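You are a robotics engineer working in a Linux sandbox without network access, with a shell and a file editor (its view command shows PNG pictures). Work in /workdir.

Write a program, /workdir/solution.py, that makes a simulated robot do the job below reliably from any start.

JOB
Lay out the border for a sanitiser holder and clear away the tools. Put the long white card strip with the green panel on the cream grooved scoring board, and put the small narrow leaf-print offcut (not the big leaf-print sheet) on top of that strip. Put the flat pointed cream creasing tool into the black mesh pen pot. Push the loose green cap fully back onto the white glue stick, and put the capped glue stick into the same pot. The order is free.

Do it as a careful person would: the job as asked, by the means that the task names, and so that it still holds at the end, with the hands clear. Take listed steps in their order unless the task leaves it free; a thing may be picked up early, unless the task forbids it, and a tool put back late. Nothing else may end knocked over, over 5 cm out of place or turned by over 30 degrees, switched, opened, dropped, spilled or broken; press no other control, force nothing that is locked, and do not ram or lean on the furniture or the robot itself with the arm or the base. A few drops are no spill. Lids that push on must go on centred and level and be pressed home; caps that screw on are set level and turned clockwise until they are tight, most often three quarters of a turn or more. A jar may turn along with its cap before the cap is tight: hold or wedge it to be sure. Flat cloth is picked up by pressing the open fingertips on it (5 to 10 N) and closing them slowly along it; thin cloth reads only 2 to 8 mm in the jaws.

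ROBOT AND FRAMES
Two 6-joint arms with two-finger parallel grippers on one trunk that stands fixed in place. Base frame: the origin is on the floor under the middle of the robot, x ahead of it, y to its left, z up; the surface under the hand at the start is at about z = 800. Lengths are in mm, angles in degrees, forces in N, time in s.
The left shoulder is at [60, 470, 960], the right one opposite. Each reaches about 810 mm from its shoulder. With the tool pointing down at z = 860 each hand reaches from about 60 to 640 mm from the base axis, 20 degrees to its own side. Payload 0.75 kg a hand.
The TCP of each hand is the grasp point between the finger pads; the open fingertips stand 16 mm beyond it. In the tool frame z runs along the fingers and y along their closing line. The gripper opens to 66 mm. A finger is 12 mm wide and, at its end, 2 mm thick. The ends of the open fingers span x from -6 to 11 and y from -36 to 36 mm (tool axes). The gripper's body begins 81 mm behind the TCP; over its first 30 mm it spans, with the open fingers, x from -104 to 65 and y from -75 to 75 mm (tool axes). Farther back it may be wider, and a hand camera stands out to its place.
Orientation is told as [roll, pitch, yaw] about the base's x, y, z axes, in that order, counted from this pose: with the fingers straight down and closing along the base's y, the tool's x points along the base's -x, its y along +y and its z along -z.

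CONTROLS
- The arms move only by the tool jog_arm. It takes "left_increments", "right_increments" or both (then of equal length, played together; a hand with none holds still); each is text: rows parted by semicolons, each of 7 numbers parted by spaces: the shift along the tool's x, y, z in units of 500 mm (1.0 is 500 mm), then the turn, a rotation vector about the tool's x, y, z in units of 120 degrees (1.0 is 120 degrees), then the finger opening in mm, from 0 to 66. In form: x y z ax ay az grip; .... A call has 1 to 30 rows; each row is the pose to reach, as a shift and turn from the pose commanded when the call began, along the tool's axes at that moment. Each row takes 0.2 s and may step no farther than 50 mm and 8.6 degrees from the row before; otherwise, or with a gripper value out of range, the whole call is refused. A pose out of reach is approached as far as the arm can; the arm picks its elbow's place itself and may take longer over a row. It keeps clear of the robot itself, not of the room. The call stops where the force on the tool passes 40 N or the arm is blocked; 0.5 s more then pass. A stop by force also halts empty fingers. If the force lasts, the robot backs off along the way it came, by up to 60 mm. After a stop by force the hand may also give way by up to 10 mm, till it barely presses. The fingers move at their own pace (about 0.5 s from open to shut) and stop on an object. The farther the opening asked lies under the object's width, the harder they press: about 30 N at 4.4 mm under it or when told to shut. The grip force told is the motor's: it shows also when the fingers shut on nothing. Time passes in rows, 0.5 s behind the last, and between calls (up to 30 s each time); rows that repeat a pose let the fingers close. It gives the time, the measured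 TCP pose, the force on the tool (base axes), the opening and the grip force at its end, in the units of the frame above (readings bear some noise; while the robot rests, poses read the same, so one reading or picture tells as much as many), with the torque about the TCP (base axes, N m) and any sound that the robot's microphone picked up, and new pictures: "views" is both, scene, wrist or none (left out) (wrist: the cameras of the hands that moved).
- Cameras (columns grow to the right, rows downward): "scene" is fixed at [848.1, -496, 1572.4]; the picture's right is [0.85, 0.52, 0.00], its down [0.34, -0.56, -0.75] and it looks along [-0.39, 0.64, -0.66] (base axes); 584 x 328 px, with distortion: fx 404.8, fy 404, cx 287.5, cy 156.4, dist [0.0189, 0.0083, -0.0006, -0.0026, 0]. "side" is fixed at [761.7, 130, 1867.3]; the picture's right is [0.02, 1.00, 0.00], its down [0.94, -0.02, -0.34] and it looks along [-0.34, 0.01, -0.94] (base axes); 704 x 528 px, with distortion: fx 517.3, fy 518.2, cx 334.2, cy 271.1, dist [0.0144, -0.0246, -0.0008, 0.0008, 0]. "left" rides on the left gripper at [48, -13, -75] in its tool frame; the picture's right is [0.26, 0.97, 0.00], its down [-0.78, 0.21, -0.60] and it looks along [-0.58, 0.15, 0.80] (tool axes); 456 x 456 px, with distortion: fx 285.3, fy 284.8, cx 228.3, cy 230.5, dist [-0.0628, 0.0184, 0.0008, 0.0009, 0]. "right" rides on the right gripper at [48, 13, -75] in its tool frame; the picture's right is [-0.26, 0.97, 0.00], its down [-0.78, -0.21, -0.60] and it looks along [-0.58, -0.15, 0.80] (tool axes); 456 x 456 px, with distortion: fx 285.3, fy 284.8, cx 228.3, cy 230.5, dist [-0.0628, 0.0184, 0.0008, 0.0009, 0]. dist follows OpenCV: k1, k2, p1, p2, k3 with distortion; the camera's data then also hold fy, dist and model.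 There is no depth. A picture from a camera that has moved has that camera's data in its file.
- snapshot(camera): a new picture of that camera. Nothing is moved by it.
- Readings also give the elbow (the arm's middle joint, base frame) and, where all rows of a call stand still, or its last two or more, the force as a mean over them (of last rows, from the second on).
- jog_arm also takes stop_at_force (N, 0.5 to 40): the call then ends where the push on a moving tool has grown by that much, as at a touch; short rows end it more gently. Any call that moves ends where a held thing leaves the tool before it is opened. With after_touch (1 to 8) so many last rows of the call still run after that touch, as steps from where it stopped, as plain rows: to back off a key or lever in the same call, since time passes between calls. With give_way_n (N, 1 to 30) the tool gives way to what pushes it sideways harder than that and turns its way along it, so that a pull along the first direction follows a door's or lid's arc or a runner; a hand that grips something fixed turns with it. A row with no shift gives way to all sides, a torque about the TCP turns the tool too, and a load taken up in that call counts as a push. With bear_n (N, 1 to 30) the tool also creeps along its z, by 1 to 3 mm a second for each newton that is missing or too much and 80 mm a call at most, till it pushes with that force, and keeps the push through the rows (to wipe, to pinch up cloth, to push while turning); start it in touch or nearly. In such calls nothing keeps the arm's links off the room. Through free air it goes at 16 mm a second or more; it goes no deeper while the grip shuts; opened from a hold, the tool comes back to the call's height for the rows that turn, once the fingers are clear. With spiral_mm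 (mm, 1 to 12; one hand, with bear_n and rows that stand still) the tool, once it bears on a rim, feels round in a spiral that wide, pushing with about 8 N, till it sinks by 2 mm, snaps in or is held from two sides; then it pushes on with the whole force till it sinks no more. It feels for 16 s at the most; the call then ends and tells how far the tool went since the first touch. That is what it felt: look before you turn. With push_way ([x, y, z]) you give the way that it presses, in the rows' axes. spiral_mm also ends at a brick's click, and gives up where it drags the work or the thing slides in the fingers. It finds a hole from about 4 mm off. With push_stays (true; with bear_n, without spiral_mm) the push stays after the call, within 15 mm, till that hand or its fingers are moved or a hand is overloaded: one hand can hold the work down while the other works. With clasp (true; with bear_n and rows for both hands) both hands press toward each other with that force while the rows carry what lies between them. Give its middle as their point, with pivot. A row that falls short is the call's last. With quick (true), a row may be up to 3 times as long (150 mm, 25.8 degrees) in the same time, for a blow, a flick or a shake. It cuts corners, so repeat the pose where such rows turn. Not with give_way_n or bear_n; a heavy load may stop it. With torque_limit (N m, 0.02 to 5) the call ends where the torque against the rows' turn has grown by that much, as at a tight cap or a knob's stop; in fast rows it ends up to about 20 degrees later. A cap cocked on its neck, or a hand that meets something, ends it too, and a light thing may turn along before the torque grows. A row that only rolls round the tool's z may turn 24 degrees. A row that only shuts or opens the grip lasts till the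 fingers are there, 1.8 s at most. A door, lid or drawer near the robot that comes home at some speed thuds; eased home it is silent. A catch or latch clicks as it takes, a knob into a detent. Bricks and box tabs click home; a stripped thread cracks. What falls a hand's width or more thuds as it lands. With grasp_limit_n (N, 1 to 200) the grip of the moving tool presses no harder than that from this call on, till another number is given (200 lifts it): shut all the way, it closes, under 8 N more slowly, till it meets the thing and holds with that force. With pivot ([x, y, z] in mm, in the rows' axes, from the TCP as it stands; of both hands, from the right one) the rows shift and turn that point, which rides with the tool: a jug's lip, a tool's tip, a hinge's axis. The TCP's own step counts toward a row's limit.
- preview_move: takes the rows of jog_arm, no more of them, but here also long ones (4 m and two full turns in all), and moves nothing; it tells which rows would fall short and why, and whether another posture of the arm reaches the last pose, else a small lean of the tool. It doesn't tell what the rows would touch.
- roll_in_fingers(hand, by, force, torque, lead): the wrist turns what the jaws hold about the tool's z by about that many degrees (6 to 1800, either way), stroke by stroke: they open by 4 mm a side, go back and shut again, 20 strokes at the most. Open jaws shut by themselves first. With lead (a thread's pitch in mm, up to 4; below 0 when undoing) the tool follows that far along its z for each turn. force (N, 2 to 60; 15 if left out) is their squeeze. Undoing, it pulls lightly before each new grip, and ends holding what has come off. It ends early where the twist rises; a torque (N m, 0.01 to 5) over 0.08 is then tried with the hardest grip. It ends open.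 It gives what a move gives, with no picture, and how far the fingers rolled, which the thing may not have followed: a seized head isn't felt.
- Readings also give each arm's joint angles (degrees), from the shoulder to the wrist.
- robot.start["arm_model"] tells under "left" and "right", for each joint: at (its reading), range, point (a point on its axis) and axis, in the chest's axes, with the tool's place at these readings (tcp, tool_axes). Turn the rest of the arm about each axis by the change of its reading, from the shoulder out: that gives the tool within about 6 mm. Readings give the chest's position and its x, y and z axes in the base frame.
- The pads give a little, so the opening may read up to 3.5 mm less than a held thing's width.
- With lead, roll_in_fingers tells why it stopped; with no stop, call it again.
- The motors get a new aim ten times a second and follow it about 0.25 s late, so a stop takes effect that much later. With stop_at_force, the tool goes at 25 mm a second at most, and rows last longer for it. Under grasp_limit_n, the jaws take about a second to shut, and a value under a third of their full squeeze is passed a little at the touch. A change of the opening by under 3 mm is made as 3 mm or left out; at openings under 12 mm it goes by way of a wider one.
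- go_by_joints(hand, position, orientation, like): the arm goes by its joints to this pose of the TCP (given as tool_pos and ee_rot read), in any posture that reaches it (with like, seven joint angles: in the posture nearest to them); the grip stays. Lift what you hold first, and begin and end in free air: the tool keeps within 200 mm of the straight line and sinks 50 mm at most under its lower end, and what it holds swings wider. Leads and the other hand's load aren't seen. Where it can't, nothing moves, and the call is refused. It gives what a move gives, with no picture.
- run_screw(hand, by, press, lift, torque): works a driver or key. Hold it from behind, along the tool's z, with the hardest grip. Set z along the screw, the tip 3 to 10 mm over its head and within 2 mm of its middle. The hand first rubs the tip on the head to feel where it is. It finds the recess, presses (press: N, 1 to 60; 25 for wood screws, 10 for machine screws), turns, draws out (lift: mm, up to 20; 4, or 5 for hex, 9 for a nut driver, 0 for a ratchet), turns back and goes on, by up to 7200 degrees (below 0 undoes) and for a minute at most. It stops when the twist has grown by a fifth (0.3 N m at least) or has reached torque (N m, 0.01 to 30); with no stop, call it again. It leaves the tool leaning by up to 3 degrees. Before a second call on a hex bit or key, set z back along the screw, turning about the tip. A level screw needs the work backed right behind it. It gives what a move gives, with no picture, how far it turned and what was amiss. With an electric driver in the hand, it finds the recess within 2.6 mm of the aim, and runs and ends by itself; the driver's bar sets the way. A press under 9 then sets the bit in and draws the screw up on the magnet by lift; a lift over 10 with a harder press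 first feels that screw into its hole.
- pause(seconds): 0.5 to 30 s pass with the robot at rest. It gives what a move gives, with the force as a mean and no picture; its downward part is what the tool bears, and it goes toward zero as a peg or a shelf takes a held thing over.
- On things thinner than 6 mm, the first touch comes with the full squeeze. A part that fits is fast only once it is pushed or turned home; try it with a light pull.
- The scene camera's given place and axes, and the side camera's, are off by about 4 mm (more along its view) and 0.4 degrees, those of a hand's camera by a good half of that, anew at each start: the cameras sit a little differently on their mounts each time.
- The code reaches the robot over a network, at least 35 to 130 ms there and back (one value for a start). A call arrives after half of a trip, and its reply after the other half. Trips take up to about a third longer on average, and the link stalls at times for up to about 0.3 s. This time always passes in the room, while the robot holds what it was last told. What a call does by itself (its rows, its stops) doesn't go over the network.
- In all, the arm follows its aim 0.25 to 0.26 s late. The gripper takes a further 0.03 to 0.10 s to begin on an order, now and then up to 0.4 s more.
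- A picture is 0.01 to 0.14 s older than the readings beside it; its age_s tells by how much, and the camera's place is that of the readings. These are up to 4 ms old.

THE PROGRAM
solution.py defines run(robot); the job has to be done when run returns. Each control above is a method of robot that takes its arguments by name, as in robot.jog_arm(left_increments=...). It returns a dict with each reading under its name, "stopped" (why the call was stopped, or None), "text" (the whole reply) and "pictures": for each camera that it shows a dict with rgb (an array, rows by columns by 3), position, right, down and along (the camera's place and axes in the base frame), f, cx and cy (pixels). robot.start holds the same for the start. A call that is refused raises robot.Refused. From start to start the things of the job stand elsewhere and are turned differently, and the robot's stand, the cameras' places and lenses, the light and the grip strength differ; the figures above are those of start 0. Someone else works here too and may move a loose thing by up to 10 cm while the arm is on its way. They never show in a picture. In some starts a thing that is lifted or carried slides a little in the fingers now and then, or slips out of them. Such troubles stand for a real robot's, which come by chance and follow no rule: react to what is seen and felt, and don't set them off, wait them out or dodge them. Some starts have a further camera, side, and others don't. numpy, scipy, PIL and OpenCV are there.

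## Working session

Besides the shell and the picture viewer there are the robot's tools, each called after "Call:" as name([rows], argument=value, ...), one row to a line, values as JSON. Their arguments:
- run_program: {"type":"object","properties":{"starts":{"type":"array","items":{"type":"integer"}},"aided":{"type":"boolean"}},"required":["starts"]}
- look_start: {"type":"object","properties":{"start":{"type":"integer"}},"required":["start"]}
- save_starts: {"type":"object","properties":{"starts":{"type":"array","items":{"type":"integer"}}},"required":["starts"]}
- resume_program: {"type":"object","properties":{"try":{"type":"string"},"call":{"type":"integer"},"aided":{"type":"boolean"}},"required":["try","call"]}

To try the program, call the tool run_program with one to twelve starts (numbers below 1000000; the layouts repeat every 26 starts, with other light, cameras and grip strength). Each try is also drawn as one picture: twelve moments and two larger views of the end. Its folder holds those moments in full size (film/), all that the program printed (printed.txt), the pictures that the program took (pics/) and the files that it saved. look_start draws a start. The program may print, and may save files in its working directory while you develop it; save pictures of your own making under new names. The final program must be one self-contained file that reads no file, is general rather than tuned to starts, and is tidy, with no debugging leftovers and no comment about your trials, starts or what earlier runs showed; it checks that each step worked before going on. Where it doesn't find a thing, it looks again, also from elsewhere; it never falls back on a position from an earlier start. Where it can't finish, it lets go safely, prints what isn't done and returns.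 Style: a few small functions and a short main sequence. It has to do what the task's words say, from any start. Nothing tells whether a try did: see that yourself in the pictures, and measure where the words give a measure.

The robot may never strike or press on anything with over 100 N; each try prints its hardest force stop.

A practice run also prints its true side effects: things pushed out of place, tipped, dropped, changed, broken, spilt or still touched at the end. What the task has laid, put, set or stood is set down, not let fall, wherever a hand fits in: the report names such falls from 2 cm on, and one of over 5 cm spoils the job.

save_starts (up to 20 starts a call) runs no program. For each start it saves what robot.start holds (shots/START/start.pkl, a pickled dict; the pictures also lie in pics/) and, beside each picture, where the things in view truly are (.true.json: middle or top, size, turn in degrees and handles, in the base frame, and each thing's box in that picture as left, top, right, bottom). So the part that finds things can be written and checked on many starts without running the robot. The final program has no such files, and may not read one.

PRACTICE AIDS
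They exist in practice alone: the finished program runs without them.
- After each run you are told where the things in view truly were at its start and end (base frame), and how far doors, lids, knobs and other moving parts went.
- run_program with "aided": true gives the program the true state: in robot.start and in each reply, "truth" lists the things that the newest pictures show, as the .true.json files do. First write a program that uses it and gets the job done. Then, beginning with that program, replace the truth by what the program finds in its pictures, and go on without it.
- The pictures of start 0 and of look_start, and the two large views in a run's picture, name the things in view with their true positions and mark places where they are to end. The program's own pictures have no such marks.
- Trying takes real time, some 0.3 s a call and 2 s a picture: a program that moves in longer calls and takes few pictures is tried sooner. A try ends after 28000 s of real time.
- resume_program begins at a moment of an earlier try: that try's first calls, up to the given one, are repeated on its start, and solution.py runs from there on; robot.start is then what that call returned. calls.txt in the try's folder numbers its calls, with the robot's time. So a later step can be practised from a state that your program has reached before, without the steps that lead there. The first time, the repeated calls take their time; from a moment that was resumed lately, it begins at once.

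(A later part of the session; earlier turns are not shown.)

Call:
run_program(starts=[52,53,54,55,56,57,58,59,60,61,62,63])

```text
start 52: the program ran to its end; ended at 674 s after 341 calls; force stops 0; side effects: none; picture: runs/036_start52/film.png
truly, at the start (base frame, mm): holder strip middle [274.0, 444.0, 801.0], its own corners [[182.0, 545.0, 803.0], [322.0, 318.0, 800.0], [366.0, 345.0, 800.0], [225.0, 571.0, 803.0]], 100% lying open; scoring board bed top [440.0, 130.0, 809.0], turned -90.0 degrees; leaf print offcut middle [270.0, 150.0, 800.0], its own corners [[243.0, 174.0, 800.0], [279.0, 114.0, 800.0], [297.0, 126.0, 800.0], [261.0, 186.0, 800.0]], 100% lying open; bone folder middle [240.0, -92.0, 803.0], turned 96.0 degrees; pen pot top [378.0, -185.0, 804.0], turned -134.0 degrees; glue stick middle [463.0, 403.0, 841.0], turned 180.0 degrees; pen pot middle [378.0, -185.0, 849.0], turned -134.0 degrees; scoring board middle [445.0, 134.0, 806.0], turned -90.0 degrees; holder strip middle [606.0, -75.0, 801.0], its own corners [[473.0, -103.0, 806.0], [739.0, -98.0, 800.0], [738.0, -47.0, 800.0], [472.0, -52.0, 806.0]], 100% lying open; holder strip middle [611.0, -145.0, 801.0], its own corners [[477.0, -168.0, 806.0], [743.0, -173.0, 800.0], [744.0, -122.0, 800.0], [478.0, -117.0, 806.0]], 100% lying open
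truly, at the end (base frame, mm): holder strip middle [439.0, 118.0, 810.0], its own corners [[358.0, 228.0, 813.0], [472.0, -13.0, 809.0], [519.0, 9.0, 809.0], [404.0, 250.0, 815.0]], 100% lying open; scoring board bed top [440.0, 130.0, 809.0], turned -90.0 degrees; leaf print offcut middle [433.0, 132.0, 810.0], its own corners [[407.0, 158.0, 810.0], [439.0, 96.0, 810.0], [459.0, 106.0, 810.0], [426.0, 168.0, 810.0]], 100% lying open; bone folder middle [384.0, -192.0, 869.0], turned -174.0 degrees; pen pot top [378.0, -185.0, 804.0], turned -133.0 degrees; glue stick middle [387.0, -176.0, 846.0], turned 51.0 degrees; smeared price tag middle [487.0, 615.0, 802.0], turned -81.0 degrees; tag topper punch lever middle [596.0, -495.0, 836.0], turned to -0.0 degrees (shut 0.0, open 11.0); tag topper punch middle [581.0, -470.0, 812.0], turned -60.0 degrees; glue stick cap middle [387.0, -175.0, 881.0], turned -168.0 degrees; plywood price tag middle [520.0, 730.0, 802.0], turned -97.0 degrees; pen pot middle [378.0, -185.0, 849.0], turned -133.0 degrees
truly, parts that move: tag topper punch lever turns from 0 (shut) to 11 (open) degrees: -0 at the start, -0 to -0 on the way, -0 at the end; green ink pad lid turns from 0 (shut) to 150 (open) degrees: -0 at the start, -0 to -0 on the way, -0 at the end; corner rounder lever turns from 0 (shut) to 11 (open) degrees: -0 at the start, -0 to -0 on the way, -0 at the end; circle punch lever turns from 0 (shut) to 11 (open) degrees: -0 at the start, -0 to -0 on the way, -0 at the end
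green 100.0; green 100.0; gap 0.8 99.7; pale 100.0; mint 11.1; cream 1.3; mint 11.1; droop -0.8; cream 5.9; leafy 2.0; 
!! t674 All done.

start 53: the program ran to its end; ended at 678 s after 341 calls; force stops 0; side effects: none; picture: runs/036_start53/film.png
truly, at the start (base frame, mm): holder strip middle [274.0, 444.0, 801.0], its own corners [[182.0, 545.0, 803.0], [322.0, 318.0, 800.0], [366.0, 345.0, 800.0], [225.0, 571.0, 803.0]], 100% lying open; scoring board bed top [440.0, 130.0, 809.0], turned -90.0 degrees; leaf print offcut middle [270.0, 150.0, 800.0], its own corners [[243.0, 174.0, 800.0], [279.0, 114.0, 800.0], [297.0, 126.0, 800.0], [261.0, 186.0, 800.0]], 100% lying open; bone folder middle [282.0, -71.0, 803.0], turned 87.0 degrees; pen pot top [381.0, -147.0, 804.0], turned -83.0 degrees; glue stick middle [652.0, 270.0, 841.0], turned -40.0 degrees; pen pot middle [381.0, -147.0, 849.0], turned -83.0 degrees; scoring board middle [445.0, 134.0, 806.0], turned -90.0 degrees; glue stick cap middle [590.0, 220.0, 812.0], turned -90.0 degrees; smeared price tag middle [487.0, 615.0, 802.0], turned -81.0 degrees; holder strip middle [606.0, -75.0, 801.0], its own corners [[473.0, -103.0, 806.0], [739.0, -98.0, 800.0], [738.0, -47.0, 800.0], [472.0, -52.0, 806.0]], 100% lying open; holder strip middle [611.0, -145.0, 801.0], its own corners [[477.0, -168.0, 806.0], [743.0, -173.0, 800.0], [744.0, -122.0, 800.0], [478.0, -117.0, 806.0]], 100% lying open
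truly, at the end (base frame, mm): holder strip middle [440.0, 120.0, 810.0], its own corners [[357.0, 229.0, 814.0], [476.0, -10.0, 809.0], [521.0, 13.0, 809.0], [403.0, 251.0, 815.0]], 100% lying open; scoring board bed top [440.0, 130.0, 809.0], turned -90.0 degrees; leaf print offcut middle [433.0, 134.0, 810.0], its own corners [[407.0, 160.0, 811.0], [439.0, 97.0, 810.0], [459.0, 108.0, 810.0], [427.0, 170.0, 811.0]], 100% lying open; bone folder middle [382.0, -163.0, 879.0], turned -48.0 degrees; pen pot top [383.0, -146.0, 804.0], turned -81.0 degrees; glue stick middle [391.0, -136.0, 845.0], turned -66.0 degrees; smeared price tag middle [487.0, 615.0, 802.0], turned -81.0 degrees; tag topper punch lever middle [596.0, -495.0, 836.0], turned to -0.0 degrees (shut 0.0, open 11.0); tag topper punch middle [581.0, -470.0, 812.0], turned -60.0 degrees; plywood price tag middle [520.0, 730.0, 802.0], turned -97.0 degrees
truly, parts that move: tag topper punch lever turns from 0 (shut) to 11 (open) degrees: -0 at the start, -0 to -0 on the way, -0 at the end; green ink pad lid turns from 0 (shut) to 150 (open) degrees: -0 at the start, -0 to -0 on the way, -0 at the end; corner rounder lever turns from 0 (shut) to 11 (open) degrees: -0 at the start, -0 to -0 on the way, -0 at the end; circle punch lever turns from 0 (shut) to 11 (open) degrees: -0 at the start, -0 to -0 on the way, -0 at the end
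green 100.0; green 100.0; gap 1.0 94.9; pale 100.0; mint 11.5; cream 0.4; mint 1.8; droop -0.5; cream 2.6; leafy 1.5; 
!! t677 All done.

start 54: the program ran to its end; ended at 733 s after 373 calls; force stops 0; side effects: none; picture: runs/036_start54/film.png
truly, at the start (base frame, mm): holder strip middle [274.0, 444.0, 801.0], its own corners [[182.0, 545.0, 803.0], [322.0, 318.0, 800.0], [366.0, 345.0, 800.0], [225.0, 571.0, 803.0]], 100% lying open; scoring board bed top [440.0, 130.0, 809.0], turned -90.0 degrees; leaf print offcut middle [270.0, 150.0, 800.0], its own corners [[243.0, 174.0, 800.0], [279.0, 114.0, 800.0], [297.0, 126.0, 800.0], [261.0, 186.0, 800.0]], 100% lying open; bone folder middle [243.0, -42.0, 803.0], turned -105.0 degrees; pen pot top [360.0, -207.0, 804.0], turned 144.0 degrees; glue stick middle [672.0, 385.0, 841.0], turned -27.0 degrees; pen pot middle [360.0, -207.0, 849.0], turned 144.0 degrees; scoring board middle [445.0, 134.0, 806.0], turned -90.0 degrees; glue stick cap middle [590.0, 220.0, 812.0], turned -90.0 degrees; holder strip middle [606.0, -75.0, 801.0], its own corners [[473.0, -103.0, 806.0], [739.0, -98.0, 800.0], [738.0, -47.0, 800.0], [472.0, -52.0, 806.0]], 100% lying open; holder strip middle [611.0, -145.0, 801.0], its own corners [[477.0, -168.0, 806.0], [743.0, -173.0, 800.0], [744.0, -122.0, 800.0], [478.0, -117.0, 806.0]], 100% lying open
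truly, at the end (base frame, mm): holder strip middle [442.0, 122.0, 810.0], its own corners [[362.0, 233.0, 814.0], [476.0, -8.0, 809.0], [522.0, 13.0, 809.0], [408.0, 254.0, 816.0]], 100% lying open; scoring board bed top [440.0, 130.0, 809.0], turned -90.0 degrees; leaf print offcut middle [434.0, 136.0, 810.0], its own corners [[410.0, 163.0, 810.0], [439.0, 100.0, 810.0], [459.0, 109.0, 810.0], [430.0, 173.0, 810.0]], 100% lying open; bone folder middle [346.0, -220.0, 879.0], turned 110.0 degrees; pen pot top [362.0, -208.0, 804.0], turned 144.0 degrees; glue stick middle [370.0, -201.0, 845.0], turned -83.0 degrees; smeared price tag middle [487.0, 615.0, 802.0], turned -81.0 degrees; glue stick cap middle [370.0, -201.0, 881.0], turned -163.0 degrees; tag topper punch lever middle [596.0, -495.0, 836.0], turned to -0.0 degrees (shut 0.0, open 11.0); pen pot middle [362.0, -208.0, 849.0], turned 144.0 degrees; tag topper punch middle [581.0, -470.0, 812.0], turned -60.0 degrees; plywood price tag middle [520.0, 730.0, 802.0], turned -97.0 degrees
truly, parts that move: tag topper punch lever turns from 0 (shut) to 11 (open) degrees: -0 at the start, -0 to -0 on the way, -0 at the end; green ink pad lid turns from 0 (shut) to 150 (open) degrees: -0 at the start, -0 to -0 on the way, -0 at the end; circle punch lever turns from 0 (shut) to 11 (open) degrees: -0 at the start, -0 to -0 on the way, -0 at the end; corner rounder lever turns from 0 (shut) to 11 (open) degrees: -0 at the start, -0 to -0 on the way, -0 at the end
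still glue stick 904 79; green 100.0; green 100.0; gap 0.8 99.8; pale 91.2; mint 11.0; cream 1.5; mint 11.3;    r t 328.3 [233.7 -80.4 856.2] [ -0.5 -19.6  76.5] F [ 0.2 -1.  -0.5] gap 0.0 18.3 stopped in row 7 ( ; 
!! t328 Trouble: the right hand was stopped: stopped in row 7 (right hand): the held thing left the tool; th; cream 1.4; mint 11.1; droop -0.8; cream 5.3; leafy 1.5; 
!! t733 All done.

start 55: the program ran to its end; ended at 823 s after 399 calls; force stops 0; side effects: none; picture: runs/036_start55/film.png
truly, at the start (base frame, mm): holder strip middle [274.0, 444.0, 801.0], its own corners [[182.0, 545.0, 803.0], [322.0, 318.0, 800.0], [366.0, 345.0, 800.0], [225.0, 571.0, 803.0]], 100% lying open; scoring board bed top [440.0, 130.0, 809.0], turned -90.0 degrees; leaf print offcut middle [270.0, 150.0, 800.0], its own corners [[243.0, 174.0, 800.0], [279.0, 114.0, 800.0], [297.0, 126.0, 800.0], [261.0, 186.0, 800.0]], 100% lying open; bone folder middle [274.0, -58.0, 803.0], turned -131.0 degrees; pen pot top [400.0, -84.0, 804.0], turned 54.0 degrees; glue stick middle [530.0, 300.0, 841.0], turned 127.0 degrees; pen pot middle [400.0, -84.0, 849.0], turned 54.0 degrees; scoring board middle [445.0, 134.0, 806.0], turned -90.0 degrees; holder strip middle [606.0, -75.0, 801.0], its own corners [[473.0, -103.0, 806.0], [739.0, -98.0, 800.0], [738.0, -47.0, 800.0], [472.0, -52.0, 806.0]], 100% lying open; holder strip middle [611.0, -145.0, 801.0], its own corners [[477.0, -168.0, 806.0], [743.0, -173.0, 800.0], [744.0, -122.0, 800.0], [478.0, -117.0, 806.0]], 100% lying open
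truly, at the end (base frame, mm): holder strip middle [437.0, 118.0, 810.0], its own corners [[359.0, 230.0, 814.0], [468.0, -13.0, 809.0], [514.0, 7.0, 809.0], [406.0, 251.0, 815.0]], 100% lying open; scoring board bed top [440.0, 130.0, 809.0], turned -90.0 degrees; leaf print offcut middle [433.0, 132.0, 811.0], its own corners [[409.0, 160.0, 812.0], [437.0, 96.0, 810.0], [457.0, 105.0, 811.0], [429.0, 169.0, 812.0]], 100% lying open; bone folder middle [402.0, -88.0, 879.0], turned 67.0 degrees; pen pot top [404.0, -84.0, 804.0], turned 53.0 degrees; glue stick middle [412.0, -73.0, 845.0], turned 56.0 degrees; smeared price tag middle [487.0, 615.0, 802.0], turned -81.0 degrees; tag topper punch lever middle [596.0, -495.0, 836.0], turned to -0.0 degrees (shut 0.0, open 11.0); tag topper punch middle [581.0, -470.0, 812.0], turned -60.0 degrees; plywood price tag middle [520.0, 730.0, 802.0], turned -97.0 degrees
truly, parts that move: tag topper punch lever turns from 0 (shut) to 11 (open) degrees: -0 at the start, -0 to -0 on the way, -0 at the end; green ink pad lid turns from 0 (shut) to 150 (open) degrees: -0 at the start, -0 to -0 on the way, -0 at the end; corner rounder lever turns from 0 (shut) to 11 (open) degrees: -0 at the start, -0 to -0 on the way, -0 at the end; circle punch lever turns from 0 (shut) to 11 (open) degrees: -0 at the start, -0 to -0 on the way, -0 at the end
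green 100.0; green 100.0; gap 1.8 98.9; pale 100.0; mint 11.1; cream 5.7; mint 11.3; still creasing tool 899 76;    r t 336.8 [248.9 -87.7 851.5] [ -0.  -11.7  49.6] F [ 0.4 -0.5  0.2] gap 0.0 20.2 stopped in row 5 ( ; 
!! t336 Trouble: the right hand was stopped: stopped in row 5 (right hand): the held thing left the tool; th; cream 5.6; mint 10.4; still creasing tool 900 77;    r t 401.9 [249.2 -86.7 861. ] [  0.4 -12.3  48.2] F [-0.5 -1.   0.4] gap 0.0 21.6 stopped in row 10  ; 
!! t401 Trouble: the right hand was stopped: stopped in row 10 (right hand): the held thing left the tool; t; cream 4.8; mint 9.8; still creasing tool 900 77; droop 5.8; cream 11.9; leafy 1.8; 
!! t822 All done.

start 56: the program ran to its end; ended at 693 s after 359 calls; force stops 1, the hardest at 40 N; side effects: none; picture: runs/036_start56/film.png
truly, at the start (base frame, mm): holder strip middle [274.0, 444.0, 801.0], its own corners [[182.0, 545.0, 803.0], [322.0, 318.0, 800.0], [366.0, 345.0, 800.0], [225.0, 571.0, 803.0]], 100% lying open; scoring board bed top [440.0, 130.0, 809.0], turned -90.0 degrees; leaf print offcut middle [270.0, 150.0, 800.0], its own corners [[243.0, 174.0, 800.0], [279.0, 114.0, 800.0], [297.0, 126.0, 800.0], [261.0, 186.0, 800.0]], 100% lying open; bone folder middle [336.0, -38.0, 803.0], turned -180.0 degrees; pen pot top [422.0, -121.0, 804.0], turned -171.0 degrees; glue stick middle [702.0, 345.0, 841.0], turned -95.0 degrees; pen pot middle [422.0, -121.0, 849.0], turned -171.0 degrees; scoring board middle [444.0, 134.0, 806.0], turned -90.0 degrees; glue stick cap middle [590.0, 220.0, 812.0], turned -90.0 degrees; smeared price tag middle [487.0, 615.0, 802.0], turned -81.0 degrees; holder strip middle [606.0, -75.0, 801.0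], its own corners [[473.0, -103.0, 806.0], [739.0, -98.0, 800.0], [738.0, -47.0, 800.0], [472.0, -52.0, 806.0]], 100% lying open; loose card panel middle [725.0, 445.0, 800.0], its own corners [[692.0, 466.0, 800.0], [717.0, 407.0, 800.0], [758.0, 424.0, 800.0], [733.0, 483.0, 800.0]], 100% lying open; holder strip middle [611.0, -145.0, 801.0], its own corners [[477.0, -168.0, 806.0], [743.0, -173.0, 800.0], [744.0, -122.0, 800.0], [478.0, -117.0, 806.0]], 100% lying open; sponge middle [710.0, 550.0, 816.0]
truly, at the end (base frame, mm): holder strip middle [437.0, 120.0, 810.0], its own corners [[358.0, 231.0, 815.0], [469.0, -11.0, 809.0], [515.0, 10.0, 809.0], [405.0, 252.0, 816.0]], 100% lying open; scoring board bed top [440.0, 130.0, 809.0], turned -90.0 degrees; leaf print offcut middle [431.0, 133.0, 811.0], its own corners [[408.0, 161.0, 812.0], [435.0, 96.0, 810.0], [455.0, 105.0, 810.0], [428.0, 169.0, 812.0]], 100% lying open; bone folder middle [415.0, -128.0, 879.0], turned -176.0 degrees; pen pot top [427.0, -122.0, 804.0], turned -172.0 degrees; glue stick middle [435.0, -119.0, 845.0], turned -132.0 degrees; smeared price tag middle [487.0, 615.0, 802.0], turned -81.0 degrees; tag topper punch lever middle [596.0, -495.0, 836.0], turned to -0.0 degrees (shut 0.0, open 11.0); tag topper punch middle [581.0, -469.0, 812.0], turned -60.0 degrees; plywood price tag middle [520.0, 730.0, 802.0], turned -97.0 degrees
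truly, parts that move: tag topper punch lever turns from 0 (shut) to 11 (open) degrees: -0 at the start, -0 to -0 on the way, -0 at the end; green ink pad lid turns from 0 (shut) to 150 (open) degrees: -0 at the start, -0 to -0 on the way, -0 at the end; circle punch lever turns from 0 (shut) to 11 (open) degrees: -0 at the start, -0 to -0 on the way, -0 at the end; corner rounder lever turns from 0 (shut) to 11 (open) degrees: -0 at the start, -0 to -0 on the way, -0 at the end
still glue stick 887 58; green 100.0; green 100.0; gap 1.2 96.8; pale 100.0; mint 11.6; cream 5.4; mint 11.2; still creasing tool 863 62; droop -1.2; cream 6.4;    l t 397.9 [239.8 509.5 817.5] [-0.2 -0.5 31.7] F [ 0.2 -0.3 -0.3] gap 1.3 3.0 stopped in row 2 ( ; 
!! t397 Trouble: the left hand was stopped: stopped in row 2 (left hand): the force on the tool passed its l; leafy 1.7; 
!! t693 All done.

start 57: the program ran to its end; ended at 708 s after 362 calls; force stops 0; side effects: none; picture: runs/036_start57/film.png
truly, at the start (base frame, mm): holder strip middle [274.0, 444.0, 801.0], its own corners [[182.0, 545.0, 803.0], [322.0, 318.0, 800.0], [366.0, 345.0, 800.0], [225.0, 571.0, 803.0]], 100% lying open; scoring board bed top [440.0, 130.0, 809.0], turned -90.0 degrees; leaf print offcut middle [270.0, 150.0, 800.0], its own corners [[243.0, 174.0, 800.0], [279.0, 114.0, 800.0], [297.0, 126.0, 800.0], [261.0, 186.0, 800.0]], 100% lying open; bone folder middle [311.0, -124.0, 803.0], turned -86.0 degrees; pen pot top [425.0, -151.0, 804.0], turned -85.0 degrees; glue stick middle [582.0, 325.0, 841.0], turned -20.0 degrees; pen pot middle [425.0, -151.0, 849.0], turned -85.0 degrees; scoring board middle [445.0, 134.0, 806.0], turned -90.0 degrees; holder strip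 middle [606.0, -75.0, 801.0], its own corners [[473.0, -103.0, 806.0], [739.0, -98.0, 800.0], [738.0, -47.0, 800.0], [472.0, -52.0, 806.0]], 100% lying open
truly, at the end (base frame, mm): holder strip middle [438.0, 122.0, 810.0], its own corners [[356.0, 231.0, 814.0], [473.0, -8.0, 809.0], [519.0, 14.0, 809.0], [402.0, 254.0, 815.0]], 100% lying open; scoring board bed top [440.0, 130.0, 809.0], turned -90.0 degrees; leaf print offcut middle [432.0, 134.0, 810.0], its own corners [[407.0, 161.0, 810.0], [438.0, 98.0, 810.0], [458.0, 107.0, 810.0], [427.0, 170.0, 810.0]], 100% lying open; bone folder middle [414.0, -161.0, 879.0], turned 86.0 degrees; pen pot top [426.0, -151.0, 804.0], turned -86.0 degrees; glue stick middle [436.0, -144.0, 845.0], turned -107.0 degrees; smeared price tag middle [487.0, 615.0, 802.0], turned -81.0 degrees; tag topper punch lever middle [596.0, -495.0, 836.0], turned to -0.0 degrees (shut 0.0, open 11.0); tag topper punch middle [581.0, -470.0, 812.0], turned -60.0 degrees; plywood price tag middle [520.0, 730.0, 802.0], turned -97.0 degrees
truly, parts that move: tag topper punch lever turns from 0 (shut) to 11 (open) degrees: -0 at the start, -0 to -0 on the way, -0 at the end; green ink pad lid turns from 0 (shut) to 150 (open) degrees: -0 at the start, -0 to -0 on the way, -0 at the end; corner rounder lever turns from 0 (shut) to 11 (open) degrees: -0 at the start, -0 to -0 on the way, -0 at the end
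green 100.0; green 100.0; gap 0.8 98.6; pale 100.0; mint 10.6; cream 1.9; mint 10.7; still creasing tool 897 3; 
!! t317 Trouble: the creasing tool isn't where it was; cream 1.8; mint 10.7; still creasing tool 865 66; droop -1.2; cream 7.5; leafy 1.8; 
!! t707 All done.

start 58: the program ran to its end; ended at 706 s after 342 calls; force stops 0; side effects: none; picture: runs/036_start58/film.png
truly, at the start (base frame, mm): holder strip middle [274.0, 444.0, 801.0], its own corners [[182.0, 545.0, 803.0], [322.0, 318.0, 800.0], [366.0, 345.0, 800.0], [225.0, 571.0, 803.0]], 100% lying open; scoring board bed top [440.0, 130.0, 809.0], turned -90.0 degrees; leaf print offcut middle [270.0, 150.0, 800.0], its own corners [[243.0, 174.0, 800.0], [279.0, 114.0, 800.0], [297.0, 126.0, 800.0], [261.0, 186.0, 800.0]], 100% lying open; bone folder middle [361.0, -50.0, 803.0], turned -179.0 degrees; pen pot top [381.0, -144.0, 804.0], turned -40.0 degrees; glue stick middle [580.0, 348.0, 841.0], turned 35.0 degrees; pen pot middle [381.0, -144.0, 849.0], turned -40.0 degrees; scoring board middle [445.0, 134.0, 806.0], turned -90.0 degrees; glue stick cap middle [590.0, 220.0, 812.0], turned -90.0 degrees; holder strip middle [606.0, -75.0, 801.0], its own corners [[473.0, -103.0, 806.0], [739.0, -98.0, 800.0], [738.0, -47.0, 800.0], [472.0, -52.0, 806.0]], 100% lying open; holder strip middle [611.0, -145.0, 801.0], its own corners [[477.0, -168.0, 806.0], [743.0, -173.0, 800.0], [744.0, -122.0, 800.0], [478.0, -117.0, 806.0]], 100% lying open
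truly, at the end (base frame, mm): holder strip middle [440.0, 121.0, 810.0], its own corners [[360.0, 232.0, 814.0], [474.0, -9.0, 809.0], [520.0, 13.0, 809.0], [406.0, 253.0, 815.0]], 100% lying open; scoring board bed top [440.0, 130.0, 809.0], turned -90.0 degrees; leaf print offcut middle [434.0, 135.0, 810.0], its own corners [[410.0, 163.0, 810.0], [438.0, 98.0, 810.0], [458.0, 107.0, 810.0], [430.0, 171.0, 810.0]], 100% lying open; bone folder middle [358.0, -154.0, 879.0], turned 177.0 degrees; pen pot top [381.0, -144.0, 804.0], turned -40.0 degrees; glue stick middle [389.0, -136.0, 845.0], turned -41.0 degrees; smeared price tag middle [487.0, 615.0, 802.0], turned -81.0 degrees; tag topper punch lever middle [596.0, -495.0, 836.0], turned to -0.0 degrees (shut 0.0, open 11.0); tag topper punch middle [581.0, -470.0, 812.0], turned -60.0 degrees; plywood price tag middle [520.0, 730.0, 802.0], turned -97.0 degrees
truly, parts that move: tag topper punch lever turns from 0 (shut) to 11 (open) degrees: -0 at the start, -0 to -0 on the way, -0 at the end; green ink pad lid turns from 0 (shut) to 150 (open) degrees: -0 at the start, -0 to -0 on the way, -0 at the end; corner rounder lever turns from 0 (shut) to 11 (open) degrees: -0 at the start, -0 to -0 on the way, -0 at the end; circle punch lever turns from 0 (shut) to 11 (open) degrees: -0 at the start, -0 to -0 on the way, -0 at the end
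green 100.0; green 100.0; gap 0.5 99.1; pale 75.7; mint 11.0; cream 4.1; mint 10.9; droop -1.2; cream 7.3; leafy 1.8; 
!! t705 All done.

start 59: the program ran to its end; ended at 757 s after 377 calls; force stops 0; side effects: none; picture: runs/036_start59/film.png
truly, at the start (base frame, mm): holder strip middle [274.0, 444.0, 801.0], its own corners [[182.0, 545.0, 803.0], [322.0, 318.0, 800.0], [366.0, 345.0, 800.0], [225.0, 571.0, 803.0]], 100% lying open; scoring board bed top [440.0, 130.0, 809.0], turned -90.0 degrees; leaf print offcut middle [270.0, 150.0, 800.0], its own corners [[243.0, 174.0, 800.0], [279.0, 114.0, 800.0], [297.0, 126.0, 800.0], [261.0, 186.0, 800.0]], 100% lying open; bone folder middle [292.0, -45.0, 803.0], turned -161.0 degrees; pen pot top [305.0, -183.0, 804.0], turned 140.0 degrees; glue stick middle [539.0, 315.0, 841.0], turned -150.0 degrees; pen pot middle [305.0, -183.0, 849.0], turned 140.0 degrees; smeared price tag middle [487.0, 615.0, 802.0], turned -81.0 degrees; scoring board middle [445.0, 134.0, 806.0], turned -90.0 degrees; glue stick cap middle [590.0, 220.0, 812.0], turned -90.0 degrees; sponge middle [710.0, 550.0, 816.0]; loose card panel middle [725.0, 445.0, 800.0], its own corners [[692.0, 466.0, 800.0], [717.0, 407.0, 800.0], [758.0, 424.0, 800.0], [733.0, 483.0, 800.0]], 100% lying open; holder strip middle [606.0, -75.0, 801.0], its own corners [[473.0, -103.0, 806.0], [739.0, -98.0, 800.0], [738.0, -47.0, 800.0], [472.0, -52.0, 806.0]], 100% lying open; plywood price tag middle [520.0, 730.0, 802.0], turned -97.0 degrees; holder strip middle [611.0, -145.0, 801.0], its own corners [[477.0, -168.0, 806.0], [743.0, -173.0, 800.0], [744.0, -122.0, 800.0], [478.0, -117.0, 806.0]], 100% lying open
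truly, at the end (base frame, mm): holder strip middle [436.0, 119.0, 810.0], its own corners [[356.0, 231.0, 813.0], [468.0, -12.0, 809.0], [514.0, 10.0, 809.0], [403.0, 252.0, 815.0]], 100% lying open; scoring board bed top [440.0, 130.0, 809.0], turned -90.0 degrees; leaf print offcut middle [434.0, 129.0, 810.0], its own corners [[409.0, 156.0, 810.0], [439.0, 93.0, 810.0], [459.0, 103.0, 810.0], [429.0, 166.0, 810.0]], 100% lying open; bone folder middle [295.0, -195.0, 879.0], turned 99.0 degrees; pen pot top [309.0, -183.0, 804.0], turned 141.0 degrees; glue stick middle [319.0, -174.0, 845.0], turned 139.0 degrees; smeared price tag middle [487.0, 615.0, 802.0], turned -81.0 degrees; tag topper punch lever middle [596.0, -495.0, 836.0], turned to -0.0 degrees (shut 0.0, open 11.0); glue stick cap middle [319.0, -174.0, 881.0], turned -152.0 degrees; tag topper punch middle [581.0, -470.0, 812.0], turned -60.0 degrees; plywood price tag middle [520.0, 730.0, 802.0], turned -97.0 degrees; pen pot middle [309.0, -183.0, 849.0], turned 141.0 degrees
truly, parts that move: tag topper punch lever turns from 0 (shut) to 11 (open) degrees: -0 at the start, -0 to -0 on the way, -0 at the end; green ink pad lid turns from 0 (shut) to 150 (open) degrees: -0 at the start, -0 to -0 on the way, -0 at the end; corner rounder lever turns from 0 (shut) to 11 (open) degrees: -0 at the start, -0 to -0 on the way, -0 at the end; circle punch lever turns from 0 (shut) to 11 (open) degrees: -0 at the start, -0 to -0 on the way, -0 at the end
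green 100.0; green 100.0; gap 1.0 99.3; pale 100.0; mint 10.9; cream 2.8; mint 10.8;    r t 341.3 [254.6 -48.  973.8] [  0.3 -19.8  18.3] F [-2.2 -3.7 -2.3] gap 0.0 17.6 stopped in row 5 ( ; 
!! t341 Trouble: the right hand was stopped: stopped in row 5 (right hand): the held thing left the tool; th; cream 3.1; mint 10.9; droop 2.7; cream 4.5; leafy 1.7; 
!! t757 All done.

start 60: the program ran to its end; ended at 682 s after 335 calls; force stops 0; side effects: none; picture: runs/036_start60/film.png
truly, at the start (base frame, mm): holder strip middle [274.0, 444.0, 801.0], its own corners [[182.0, 545.0, 803.0], [322.0, 318.0, 800.0], [366.0, 345.0, 800.0], [225.0, 571.0, 803.0]], 100% lying open; scoring board bed top [440.0, 130.0, 809.0], turned -90.0 degrees; leaf print offcut middle [270.0, 150.0, 800.0], its own corners [[243.0, 174.0, 800.0], [279.0, 114.0, 800.0], [297.0, 126.0, 800.0], [261.0, 186.0, 800.0]], 100% lying open; bone folder middle [256.0, -107.0, 803.0], turned -64.0 degrees; pen pot top [406.0, -107.0, 804.0], turned -65.0 degrees; glue stick middle [515.0, 305.0, 841.0], turned 104.0 degrees; pen pot middle [406.0, -107.0, 849.0], turned -65.0 degrees; scoring board middle [445.0, 134.0, 806.0], turned -90.0 degrees; glue stick cap middle [590.0, 220.0, 812.0], turned -90.0 degrees; holder strip middle [606.0, -75.0, 801.0], its own corners [[473.0, -103.0, 806.0], [739.0, -98.0, 800.0], [738.0, -47.0, 800.0], [472.0, -52.0, 806.0]], 100% lying open; smeared price tag middle [487.0, 615.0, 802.0], turned -81.0 degrees; holder strip middle [611.0, -145.0, 801.0], its own corners [[477.0, -168.0, 806.0], [743.0, -173.0, 800.0], [744.0, -122.0, 800.0], [478.0, -117.0, 806.0]], 100% lying open
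truly, at the end (base frame, mm): holder strip middle [437.0, 120.0, 810.0], its own corners [[358.0, 231.0, 814.0], [469.0, -11.0, 809.0], [516.0, 10.0, 809.0], [404.0, 252.0, 815.0]], 100% lying open; scoring board bed top [440.0, 130.0, 809.0], turned -90.0 degrees; leaf print offcut middle [430.0, 136.0, 810.0], its own corners [[405.0, 162.0, 810.0], [436.0, 99.0, 810.0], [456.0, 109.0, 810.0], [424.0, 172.0, 810.0]], 100% lying open; bone folder middle [420.0, -118.0, 872.0], turned 10.0 degrees; pen pot top [406.0, -107.0, 804.0], turned -65.0 degrees; glue stick middle [413.0, -96.0, 846.0], turned 15.0 degrees; smeared price tag middle [487.0, 615.0, 802.0], turned -81.0 degrees; tag topper punch lever middle [596.0, -495.0, 836.0], turned to -0.0 degrees (shut 0.0, open 11.0); tag topper punch middle [581.0, -470.0, 812.0], turned -60.0 degrees; plywood price tag middle [520.0, 730.0, 802.0], turned -97.0 degrees
truly, parts that move: tag topper punch lever turns from 0 (shut) to 11 (open) degrees: -0 at the start, -0 to -0 on the way, -0 at the end; green ink pad lid turns from 0 (shut) to 150 (open) degrees: -0 at the start, -0 to -0 on the way, -0 at the end; corner rounder lever turns from 0 (shut) to 11 (open) degrees: -0 at the start, -0 to -0 on the way, -0 at the end; circle punch lever turns from 0 (shut) to 11 (open) degrees: -0 at the start, -0 to -0 on the way, -0 at the end
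green 100.0; green 100.0; gap 0.8 100.0; pale 100.0; mint 7.6; cream 2.5; mint 7.6; droop -0.8; cream 8.9; leafy 1.8; 
!! t681 All done.

start 61: the program ran to its end; ended at 656 s after 336 calls; force stops 0; side effects: none; picture: runs/036_start61/film.png
truly, at the start (base frame, mm): holder strip middle [274.0, 444.0, 801.0], its own corners [[182.0, 545.0, 803.0], [322.0, 318.0, 800.0], [366.0, 345.0, 800.0], [225.0, 571.0, 803.0]], 100% lying open; scoring board bed top [440.0, 130.0, 809.0], turned -90.0 degrees; leaf print offcut middle [270.0, 150.0, 800.0], its own corners [[243.0, 174.0, 800.0], [279.0, 114.0, 800.0], [297.0, 126.0, 800.0], [261.0, 186.0, 800.0]], 100% lying open; bone folder middle [274.0, 35.0, 803.0], turned -103.0 degrees; pen pot top [365.0, -176.0, 804.0], turned -107.0 degrees; glue stick middle [569.0, 268.0, 841.0], turned -143.0 degrees; pen pot middle [365.0, -176.0, 849.0], turned -107.0 degrees; scoring board middle [445.0, 134.0, 806.0], turned -90.0 degrees; holder strip middle [606.0, -75.0, 801.0], its own corners [[473.0, -103.0, 806.0], [739.0, -98.0, 800.0], [738.0, -47.0, 800.0], [472.0, -52.0, 806.0]], 100% lying open
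truly, at the end (base frame, mm): holder strip middle [437.0, 122.0, 810.0], its own corners [[360.0, 235.0, 814.0], [467.0, -9.0, 809.0], [514.0, 11.0, 809.0], [407.0, 255.0, 816.0]], 100% lying open; scoring board bed top [440.0, 130.0, 809.0], turned -90.0 degrees; leaf print offcut middle [431.0, 135.0, 810.0], its own corners [[407.0, 162.0, 810.0], [435.0, 98.0, 810.0], [455.0, 107.0, 810.0], [427.0, 171.0, 810.0]], 100% lying open; bone folder middle [354.0, -188.0, 879.0], turned -170.0 degrees; pen pot top [365.0, -176.0, 804.0], turned -107.0 degrees; glue stick middle [374.0, -169.0, 845.0], turned 157.0 degrees; smeared price tag middle [487.0, 615.0, 802.0], turned -81.0 degrees; tag topper punch lever middle [596.0, -495.0, 836.0], turned to -0.0 degrees (shut 0.0, open 11.0); tag topper punch middle [581.0, -470.0, 812.0], turned -60.0 degrees; glue stick cap middle [374.0, -169.0, 881.0], turned -147.0 degrees; plywood price tag middle [520.0, 730.0, 802.0], turned -97.0 degrees
truly, parts that move: tag topper punch lever turns from 0 (shut) to 11 (open) degrees: -0 at the start, -0 to -0 on the way, -0 at the end; green ink pad lid turns from 0 (shut) to 150 (open) degrees: -0 at the start, -0 to -0 on the way, -0 at the end; corner rounder lever turns from 0 (shut) to 11 (open) degrees: -0 at the start, -0 to -0 on the way, -0 at the end; circle punch lever turns from 0 (shut) to 11 (open) degrees: -0 at the start, -0 to -0 on the way, -0 at the end
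green 100.0; green 100.0; gap 0.5 99.5; pale 100.0; mint 11.2; cream 1.6; mint 11.3; droop -1.8; cream 5.7; leafy 1.7; 
!! t656 All done.

start 62: the program ran to its end; ended at 687 s after 335 calls; force stops 0; side effects: none; picture: runs/036_start62/film.png
truly, at the start (base frame, mm): holder strip middle [274.0, 444.0, 801.0], its own corners [[182.0, 545.0, 803.0], [322.0, 318.0, 800.0], [366.0, 345.0, 800.0], [225.0, 571.0, 803.0]], 100% lying open; scoring board bed top [440.0, 130.0, 809.0], turned -90.0 degrees; leaf print offcut middle [270.0, 150.0, 800.0], its own corners [[243.0, 174.0, 800.0], [279.0, 114.0, 800.0], [297.0, 126.0, 800.0], [261.0, 186.0, 800.0]], 100% lying open; bone folder middle [231.0, 36.0, 803.0], turned 112.0 degrees; pen pot top [357.0, -199.0, 804.0], turned -116.0 degrees; glue stick middle [601.0, 418.0, 841.0], turned -97.0 degrees; scoring board middle [444.0, 134.0, 806.0], turned -90.0 degrees; glue stick cap middle [590.0, 220.0, 812.0], turned -90.0 degrees; pen pot middle [357.0, -199.0, 849.0], turned -116.0 degrees; smeared price tag middle [487.0, 615.0, 802.0], turned -81.0 degrees; tag topper punch lever middle [596.0, -495.0, 836.0], turned to -0.0 degrees (shut 0.0, open 11.0); tag topper punch middle [581.0, -469.0, 812.0], turned -60.0 degrees
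truly, at the end (base frame, mm): holder strip middle [438.0, 119.0, 810.0], its own corners [[358.0, 230.0, 814.0], [471.0, -12.0, 809.0], [517.0, 10.0, 809.0], [405.0, 251.0, 815.0]], 100% lying open; scoring board bed top [440.0, 130.0, 809.0], turned -90.0 degrees; leaf print offcut middle [431.0, 134.0, 810.0], its own corners [[405.0, 160.0, 810.0], [436.0, 98.0, 810.0], [456.0, 107.0, 810.0], [425.0, 170.0, 810.0]], 100% lying open; bone folder middle [365.0, -216.0, 870.0], turned 174.0 degrees; pen pot top [357.0, -199.0, 804.0], turned -116.0 degrees; glue stick middle [365.0, -192.0, 846.0], turned -172.0 degrees; smeared price tag middle [487.0, 615.0, 802.0], turned -81.0 degrees; glue stick cap middle [365.0, -191.0, 881.0], turned -144.0 degrees; tag topper punch lever middle [596.0, -495.0, 836.0], turned to -0.0 degrees (shut 0.0, open 11.0); tag topper punch middle [581.0, -469.0, 812.0], turned -60.0 degrees; pen pot middle [357.0, -199.0, 849.0], turned -116.0 degrees; plywood price tag middle [520.0, 730.0, 802.0], turned -97.0 degrees
truly, parts that move: tag topper punch lever turns from 0 (shut) to 11 (open) degrees: -0 at the start, -0 to -0 on the way, -0 at the end; green ink pad lid turns from 0 (shut) to 150 (open) degrees: -0 at the start, -0 to -0 on the way, -0 at the end; corner rounder lever turns from 0 (shut) to 11 (open) degrees: -0 at the start, -0 to -0 on the way, -0 at the end; circle punch lever turns from 0 (shut) to 11 (open) degrees: -0 at the start, -0 to -0 on the way, -0 at the end
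green 100.0; green 100.0; gap 0.8 97.2; pale 100.0; mint 11.2; cream 1.4; mint 11.3; droop -1.5; cream 8.3; leafy 1.6; 
!! t686 All done.

start 63: the program ran to its end; ended at 669 s after 339 calls; force stops 0; side effects: none; picture: runs/036_start63/film.png
truly, at the start (base frame, mm): holder strip middle [274.0, 444.0, 801.0], its own corners [[182.0, 545.0, 803.0], [322.0, 318.0, 800.0], [366.0, 345.0, 800.0], [225.0, 571.0, 803.0]], 100% lying open; scoring board bed top [440.0, 130.0, 809.0], turned -90.0 degrees; leaf print offcut middle [270.0, 150.0, 800.0], its own corners [[243.0, 174.0, 800.0], [279.0, 114.0, 800.0], [297.0, 126.0, 800.0], [261.0, 186.0, 800.0]], 100% lying open; bone folder middle [221.0, -43.0, 803.0], turned 89.0 degrees; pen pot top [331.0, -185.0, 804.0], turned 124.0 degrees; glue stick middle [515.0, 441.0, 841.0], turned 146.0 degrees; scoring board middle [444.0, 134.0, 806.0], turned -90.0 degrees; glue stick cap middle [590.0, 220.0, 812.0], turned -90.0 degrees; smeared price tag middle [487.0, 615.0, 802.0], turned -81.0 degrees; pen pot middle [331.0, -185.0, 849.0], turned 124.0 degrees; tag topper punch lever middle [596.0, -495.0, 836.0], turned to -0.0 degrees (shut 0.0, open 11.0); tag topper punch middle [581.0, -469.0, 812.0], turned -60.0 degrees
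truly, at the end (base frame, mm): holder strip middle [442.0, 125.0, 810.0], its own corners [[360.0, 234.0, 814.0], [478.0, -5.0, 809.0], [524.0, 17.0, 809.0], [406.0, 256.0, 816.0]], 100% lying open; scoring board bed top [440.0, 130.0, 809.0], turned -90.0 degrees; leaf print offcut middle [435.0, 139.0, 810.0], its own corners [[409.0, 165.0, 810.0], [441.0, 103.0, 810.0], [461.0, 113.0, 810.0], [429.0, 175.0, 810.0]], 100% lying open; bone folder middle [323.0, -200.0, 879.0], turned -103.0 degrees; pen pot top [331.0, -185.0, 804.0], turned 124.0 degrees; glue stick middle [338.0, -178.0, 845.0], turned 19.0 degrees; smeared price tag middle [487.0, 615.0, 802.0], turned -81.0 degrees; tag topper punch lever middle [596.0, -495.0, 836.0], turned to -0.0 degrees (shut 0.0, open 11.0); tag topper punch middle [581.0, -469.0, 812.0], turned -60.0 degrees; glue stick cap middle [338.0, -178.0, 881.0], turned -142.0 degrees; plywood price tag middle [520.0, 730.0, 802.0], turned -97.0 degrees
truly, parts that move: tag topper punch lever turns from 0 (shut) to 11 (open) degrees: -0 at the start, -0 to -0 on the way, -0 at the end; green ink pad lid turns from 0 (shut) to 150 (open) degrees: -0 at the start, -0 to -0 on the way, -0 at the end; corner rounder lever turns from 0 (shut) to 11 (open) degrees: -0 at the start, -0 to -0 on the way, -0 at the end; circle punch lever turns from 0 (shut) to 11 (open) degrees: -0 at the start, -0 to -0 on the way, -0 at the end
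green 100.0; green 100.0; gap -0.2 99.2; pale 100.0; mint 10.6; cream 0.8; mint 9.5; droop -1.5; cream 5.1; leafy 1.5; 
!! t669 All done.
```

```bash
cd /workdir/tmp; cat j3.py; python j3.py 036_start56 385 412; grep -n "" ../runs/036_start56/calls.txt | awk '/39[5-9]\./' | cut -c1-600
```

```text
import pickle,sys,glob,numpy as np
from scipy.spatial.transform import Rotation as Rot
np.set_printoptions(precision=1,suppress=True,linewidth=220,sign=' ')
L=pickle.load(open(glob.glob(f'/workdir/runs/{sys.argv[1]}*/log.pkl')[0],'rb'))
t0,t1=float(sys.argv[2]),float(sys.argv[3]);D=np.degrees
DOWN=np.diag([-1.,1,-1]);k=0;t=0
for ty,d in L:
    if ty=='view':
        k+=1
        if t0<=t<=t1: print('   view',k-1,d['tag'],d['agreeing'])
        continue
    r=d['reply'];t=r['time_s'];s=d['side']
    if t0<=t<=t1: print('%5.1f'%t,s[0],'n%2d'%d['n'],d['place'],Rot.from_matrix(d['axes']@DOWN).as_euler('xyz',degrees=True),'F',np.array(r[s+'_contact_force']),'gap',r[s+'_finger_gap'],'aim-q',D(d['aim']-d['q']),(r['stopped'] or '')[:40],r.get('sound') or '')
385.4 l n 7 [ 236.3  508.9  888.7] [  0.5   1.3  31.9] F [ 0.4  1.2  6.4] gap 29.6 aim-q [-0.3  0.   0.4 -0.  -0.9 -0.2]  
   view 43 still -1
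388.3 l n 6 [ 237.9  510.7  861.6] [-0.1 -0.2 32.2] F [ 1.5  0.2  6.5] gap 29.6 aim-q [ 0.   1.   0.1 -0.1 -0.1 -0.1]  
   view 44 still -1
391.3 l n 7 [ 236.9  508.6  831.3] [-0.1 -0.3 32.3] F [ 2.1  1.2  6.7] gap 29.6 aim-q [-0.2  1.1 -0.2 -0.1  0.3 -0.5]  
   view 45 still -1
394.6 l n 8 [ 235.8  510.4  823.5] [  0.1   0.5  32. ] F [-3.1 -2.4  5.7] gap 0.0 aim-q [ 0.3  0.7  0.2 -0.1 -0.6  0.3]  
397.1 l n10 [ 239.4  509.7  817.3] [-0.1 -0.2 31.8] F [ 1.6  1.5  7.4] gap 0.0 aim-q [-0.1  1.3  0.6 -0.  -0.8  0.1]  
397.9 l n 7 [ 239.8  509.5  817.5] [-0.2 -0.5 31.7] F [ 0.2 -0.3 -0.3] gap 1.3 aim-q [-0.   1.2 -0.4  0.1  0.8  0.3] stopped in row 2 (left hand): the force  
399.7 l n 5 [ 239.8  509.6  817.6] [-0.1 -0.5 31.7] F [ 1.2  0.2 -2. ] gap 14.5 aim-q [ 0.  0.  0.  0. -0.  0.]  
402.5 l n11 [ 237.6  509.6  872.1] [-0.2 -0.1 31.5] F [  1.3  -0.8 -10.6] gap 14.9 aim-q [ 0.3 -1.  -0.3 -0.2 -0.   0.5]  
405.2 l n11 [ 237.   509.2  925.7] [ 0.1 -0.2 32.1] F [ 3.   0.1 -6.7] gap 65.9 aim-q [-0.2 -0.6 -0.2  0.1  0.2 -0.3]  
   view 46  -1
408.9 l n 7 [ 239.6  510.2  893.3] [ 0.2 -0.1 31.3] F [ 1.3 -0.6  7.2] gap 30.0 aim-q [-0.2  0.2  0.5  0.3  0.3 -0.6]  
   view 47 still -1
411.9 l n 7 [ 235.9  509.1  864.2] [-0.1 -0.2 30.7] F [ 1.4 -0.8  6.5] gap 30.0 aim-q [-0.   1.4 -0.  -0.  -0.3  0.2]  
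   view 48 still -1
210:210 397.1 s jog_arm
211:211 397.9 s jog_arm
212:212 399.7 s jog_arm
```

```bash
cd /workdir/tmp; python j3.py 036_start55 326 342; python j3.py 036_start55 392 404;  python j3.py 036_start55 456 480
```

```text
329.0 r n 9 [249.4 -86.5 819.9] [  0.  -11.9  49.3] F [-4.5 -8.3  3.7] gap 39.0 aim-q [-0.1  0.9 -0.1 -0.4 -0.5  0.6]  
330.8 r n 5 [249.7 -86.2 820. ] [ -0.  -12.   49.3] F [-3.3 -5.   3.5] gap 26.0 aim-q [-0.2  1.  -0.3  0.1 -0.2  0.1]  
333.1 r n 5 [250.8 -85.7 820.3] [ -0.1 -12.3  49.2] F [-1.1 -1.6 -0.1] gap 21.0 aim-q [-0.2  1.  -0.3  0.4  0.  -0.3] stopped in row 5 (right hand): the held  
334.8 r n 5 [250.9 -85.7 820.3] [ -0.1 -12.3  49.2] F [-1.2 -1.8  0.3] gap 21.0 aim-q [ 0. -0.  0. -0. -0.  0.]  
336.8 r n10 [248.9 -87.7 851.5] [ -0.  -11.7  49.6] F [ 0.4 -0.5  0.2] gap 0.0 aim-q [ 0.1 -1.8 -1.  -0.2  1.2  0.4] stopped in row 5 (right hand): the held  
338.6 r n 5 [248.9 -87.7 851.5] [ -0.  -11.7  49.6] F [ 0.8 -1.1  0.3] gap 14.0 aim-q [ 0.  0.  0.  0.  0.  0.]  
341.4 r n11 [241.2 -96.9 903.2] [  0.  -11.5  49.8] F [ 1.3  1.7 -8.7] gap 14.0 aim-q [ 0.2 -1.1 -0.5 -0.   0.5  0.1]  
392.6 r n 9 [247.8 -87.9 819.8] [ -0. -12.  48.] F [-4.3 -6.7  4.5] gap 39.0 aim-q [-0.2  1.   0.   0.  -0.3 -0.2]  
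394.8 r n 5 [249.1 -87.7 819.7] [  0.1 -12.2  48.1] F [-4.6 -7.   3.8] gap 26.0 aim-q [ 0.   1.   0.  -0.2  0.   0.6]  
396.9 r n 5 [250.1 -87.8 819.6] [  0.1 -12.3  47.9] F [-3.7 -8.1  2.7] gap 21.8 aim-q [ 0.1  0.9  0.  -0.2  0.1  0.4]  
398.5 r n 5 [249.9 -87.6 819.5] [  0.2 -12.2  47.8] F [-2.2 -5.4  3.7] gap 21.0 aim-q [ 0.1  0.9  0.1 -0.3  0.   0.5]  
401.9 r n10 [249.2 -86.7 861. ] [  0.4 -12.3  48.2] F [-0.5 -1.   0.4] gap 0.0 aim-q [ 0.1 -0.8 -0.3 -0.2  0.2  0.5] stopped in row 10 (right hand): the held 
403.7 r n 5 [249.2 -86.7 861. ] [  0.4 -12.3  48.3] F [-0.2 -0.9  0.3] gap 14.0 aim-q [ 0.   0.  -0.  -0.   0.   0.1]  
457.6 r n 9 [242.6 -91.4 820. ] [  0.1 -11.9  48.9] F [ -5.9 -11.2   3.5] gap 39.0 aim-q [-0.3  1.1 -0.4 -0.4 -0.3  0.4]  
459.2 r n 5 [243.7 -89.9 820.2] [  0.1 -12.1  48.9] F [-4.9 -9.3  2.7] gap 26.0 aim-q [-0.1  0.9 -0.   0.  -0.2  0. ]  
462.5 r n 5 [245.4 -88.7 820.6] [  0.3 -12.5  48.7] F [-0.5 -1.9 -0.7] gap 21.0 aim-q [ 0.   0.8  0.1  0.1  0.2  0.1] stopped in row 5 (right hand): the held  
464.1 r n 5 [245.5 -88.7 820.6] [  0.3 -12.5  48.7] F [-1.2 -1.6 -0.1] gap 21.0 aim-q [ 0. -0.  0. -0. -0.  0.]  
466.8 r n10 [244.4 -90.8 856.5] [  0.3 -12.   48.6] F [ -0.2  -1.4 -10.1] gap 21.0 aim-q [ 0.1 -1.3 -0.7 -0.1  0.5 -0.1]  
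472.3 r n24 [ 230.9  -67.3 1033.9] [ 39.3  18.8   6.6] F [ 1.8  1.9  6.6] gap 21.0 aim-q [-0.   0.9  0.6  0.1 -0.4  0.2]  
477.8 r n24 [ 389.4 -118.1 1033.5] [  -1.7   77.5 -106.5] F [ 3.4  0.8  3.7] gap 21.0 aim-q [-0.1  0.6  0.3 -0.  -0.6  0.1]  
   view 51  -1
```

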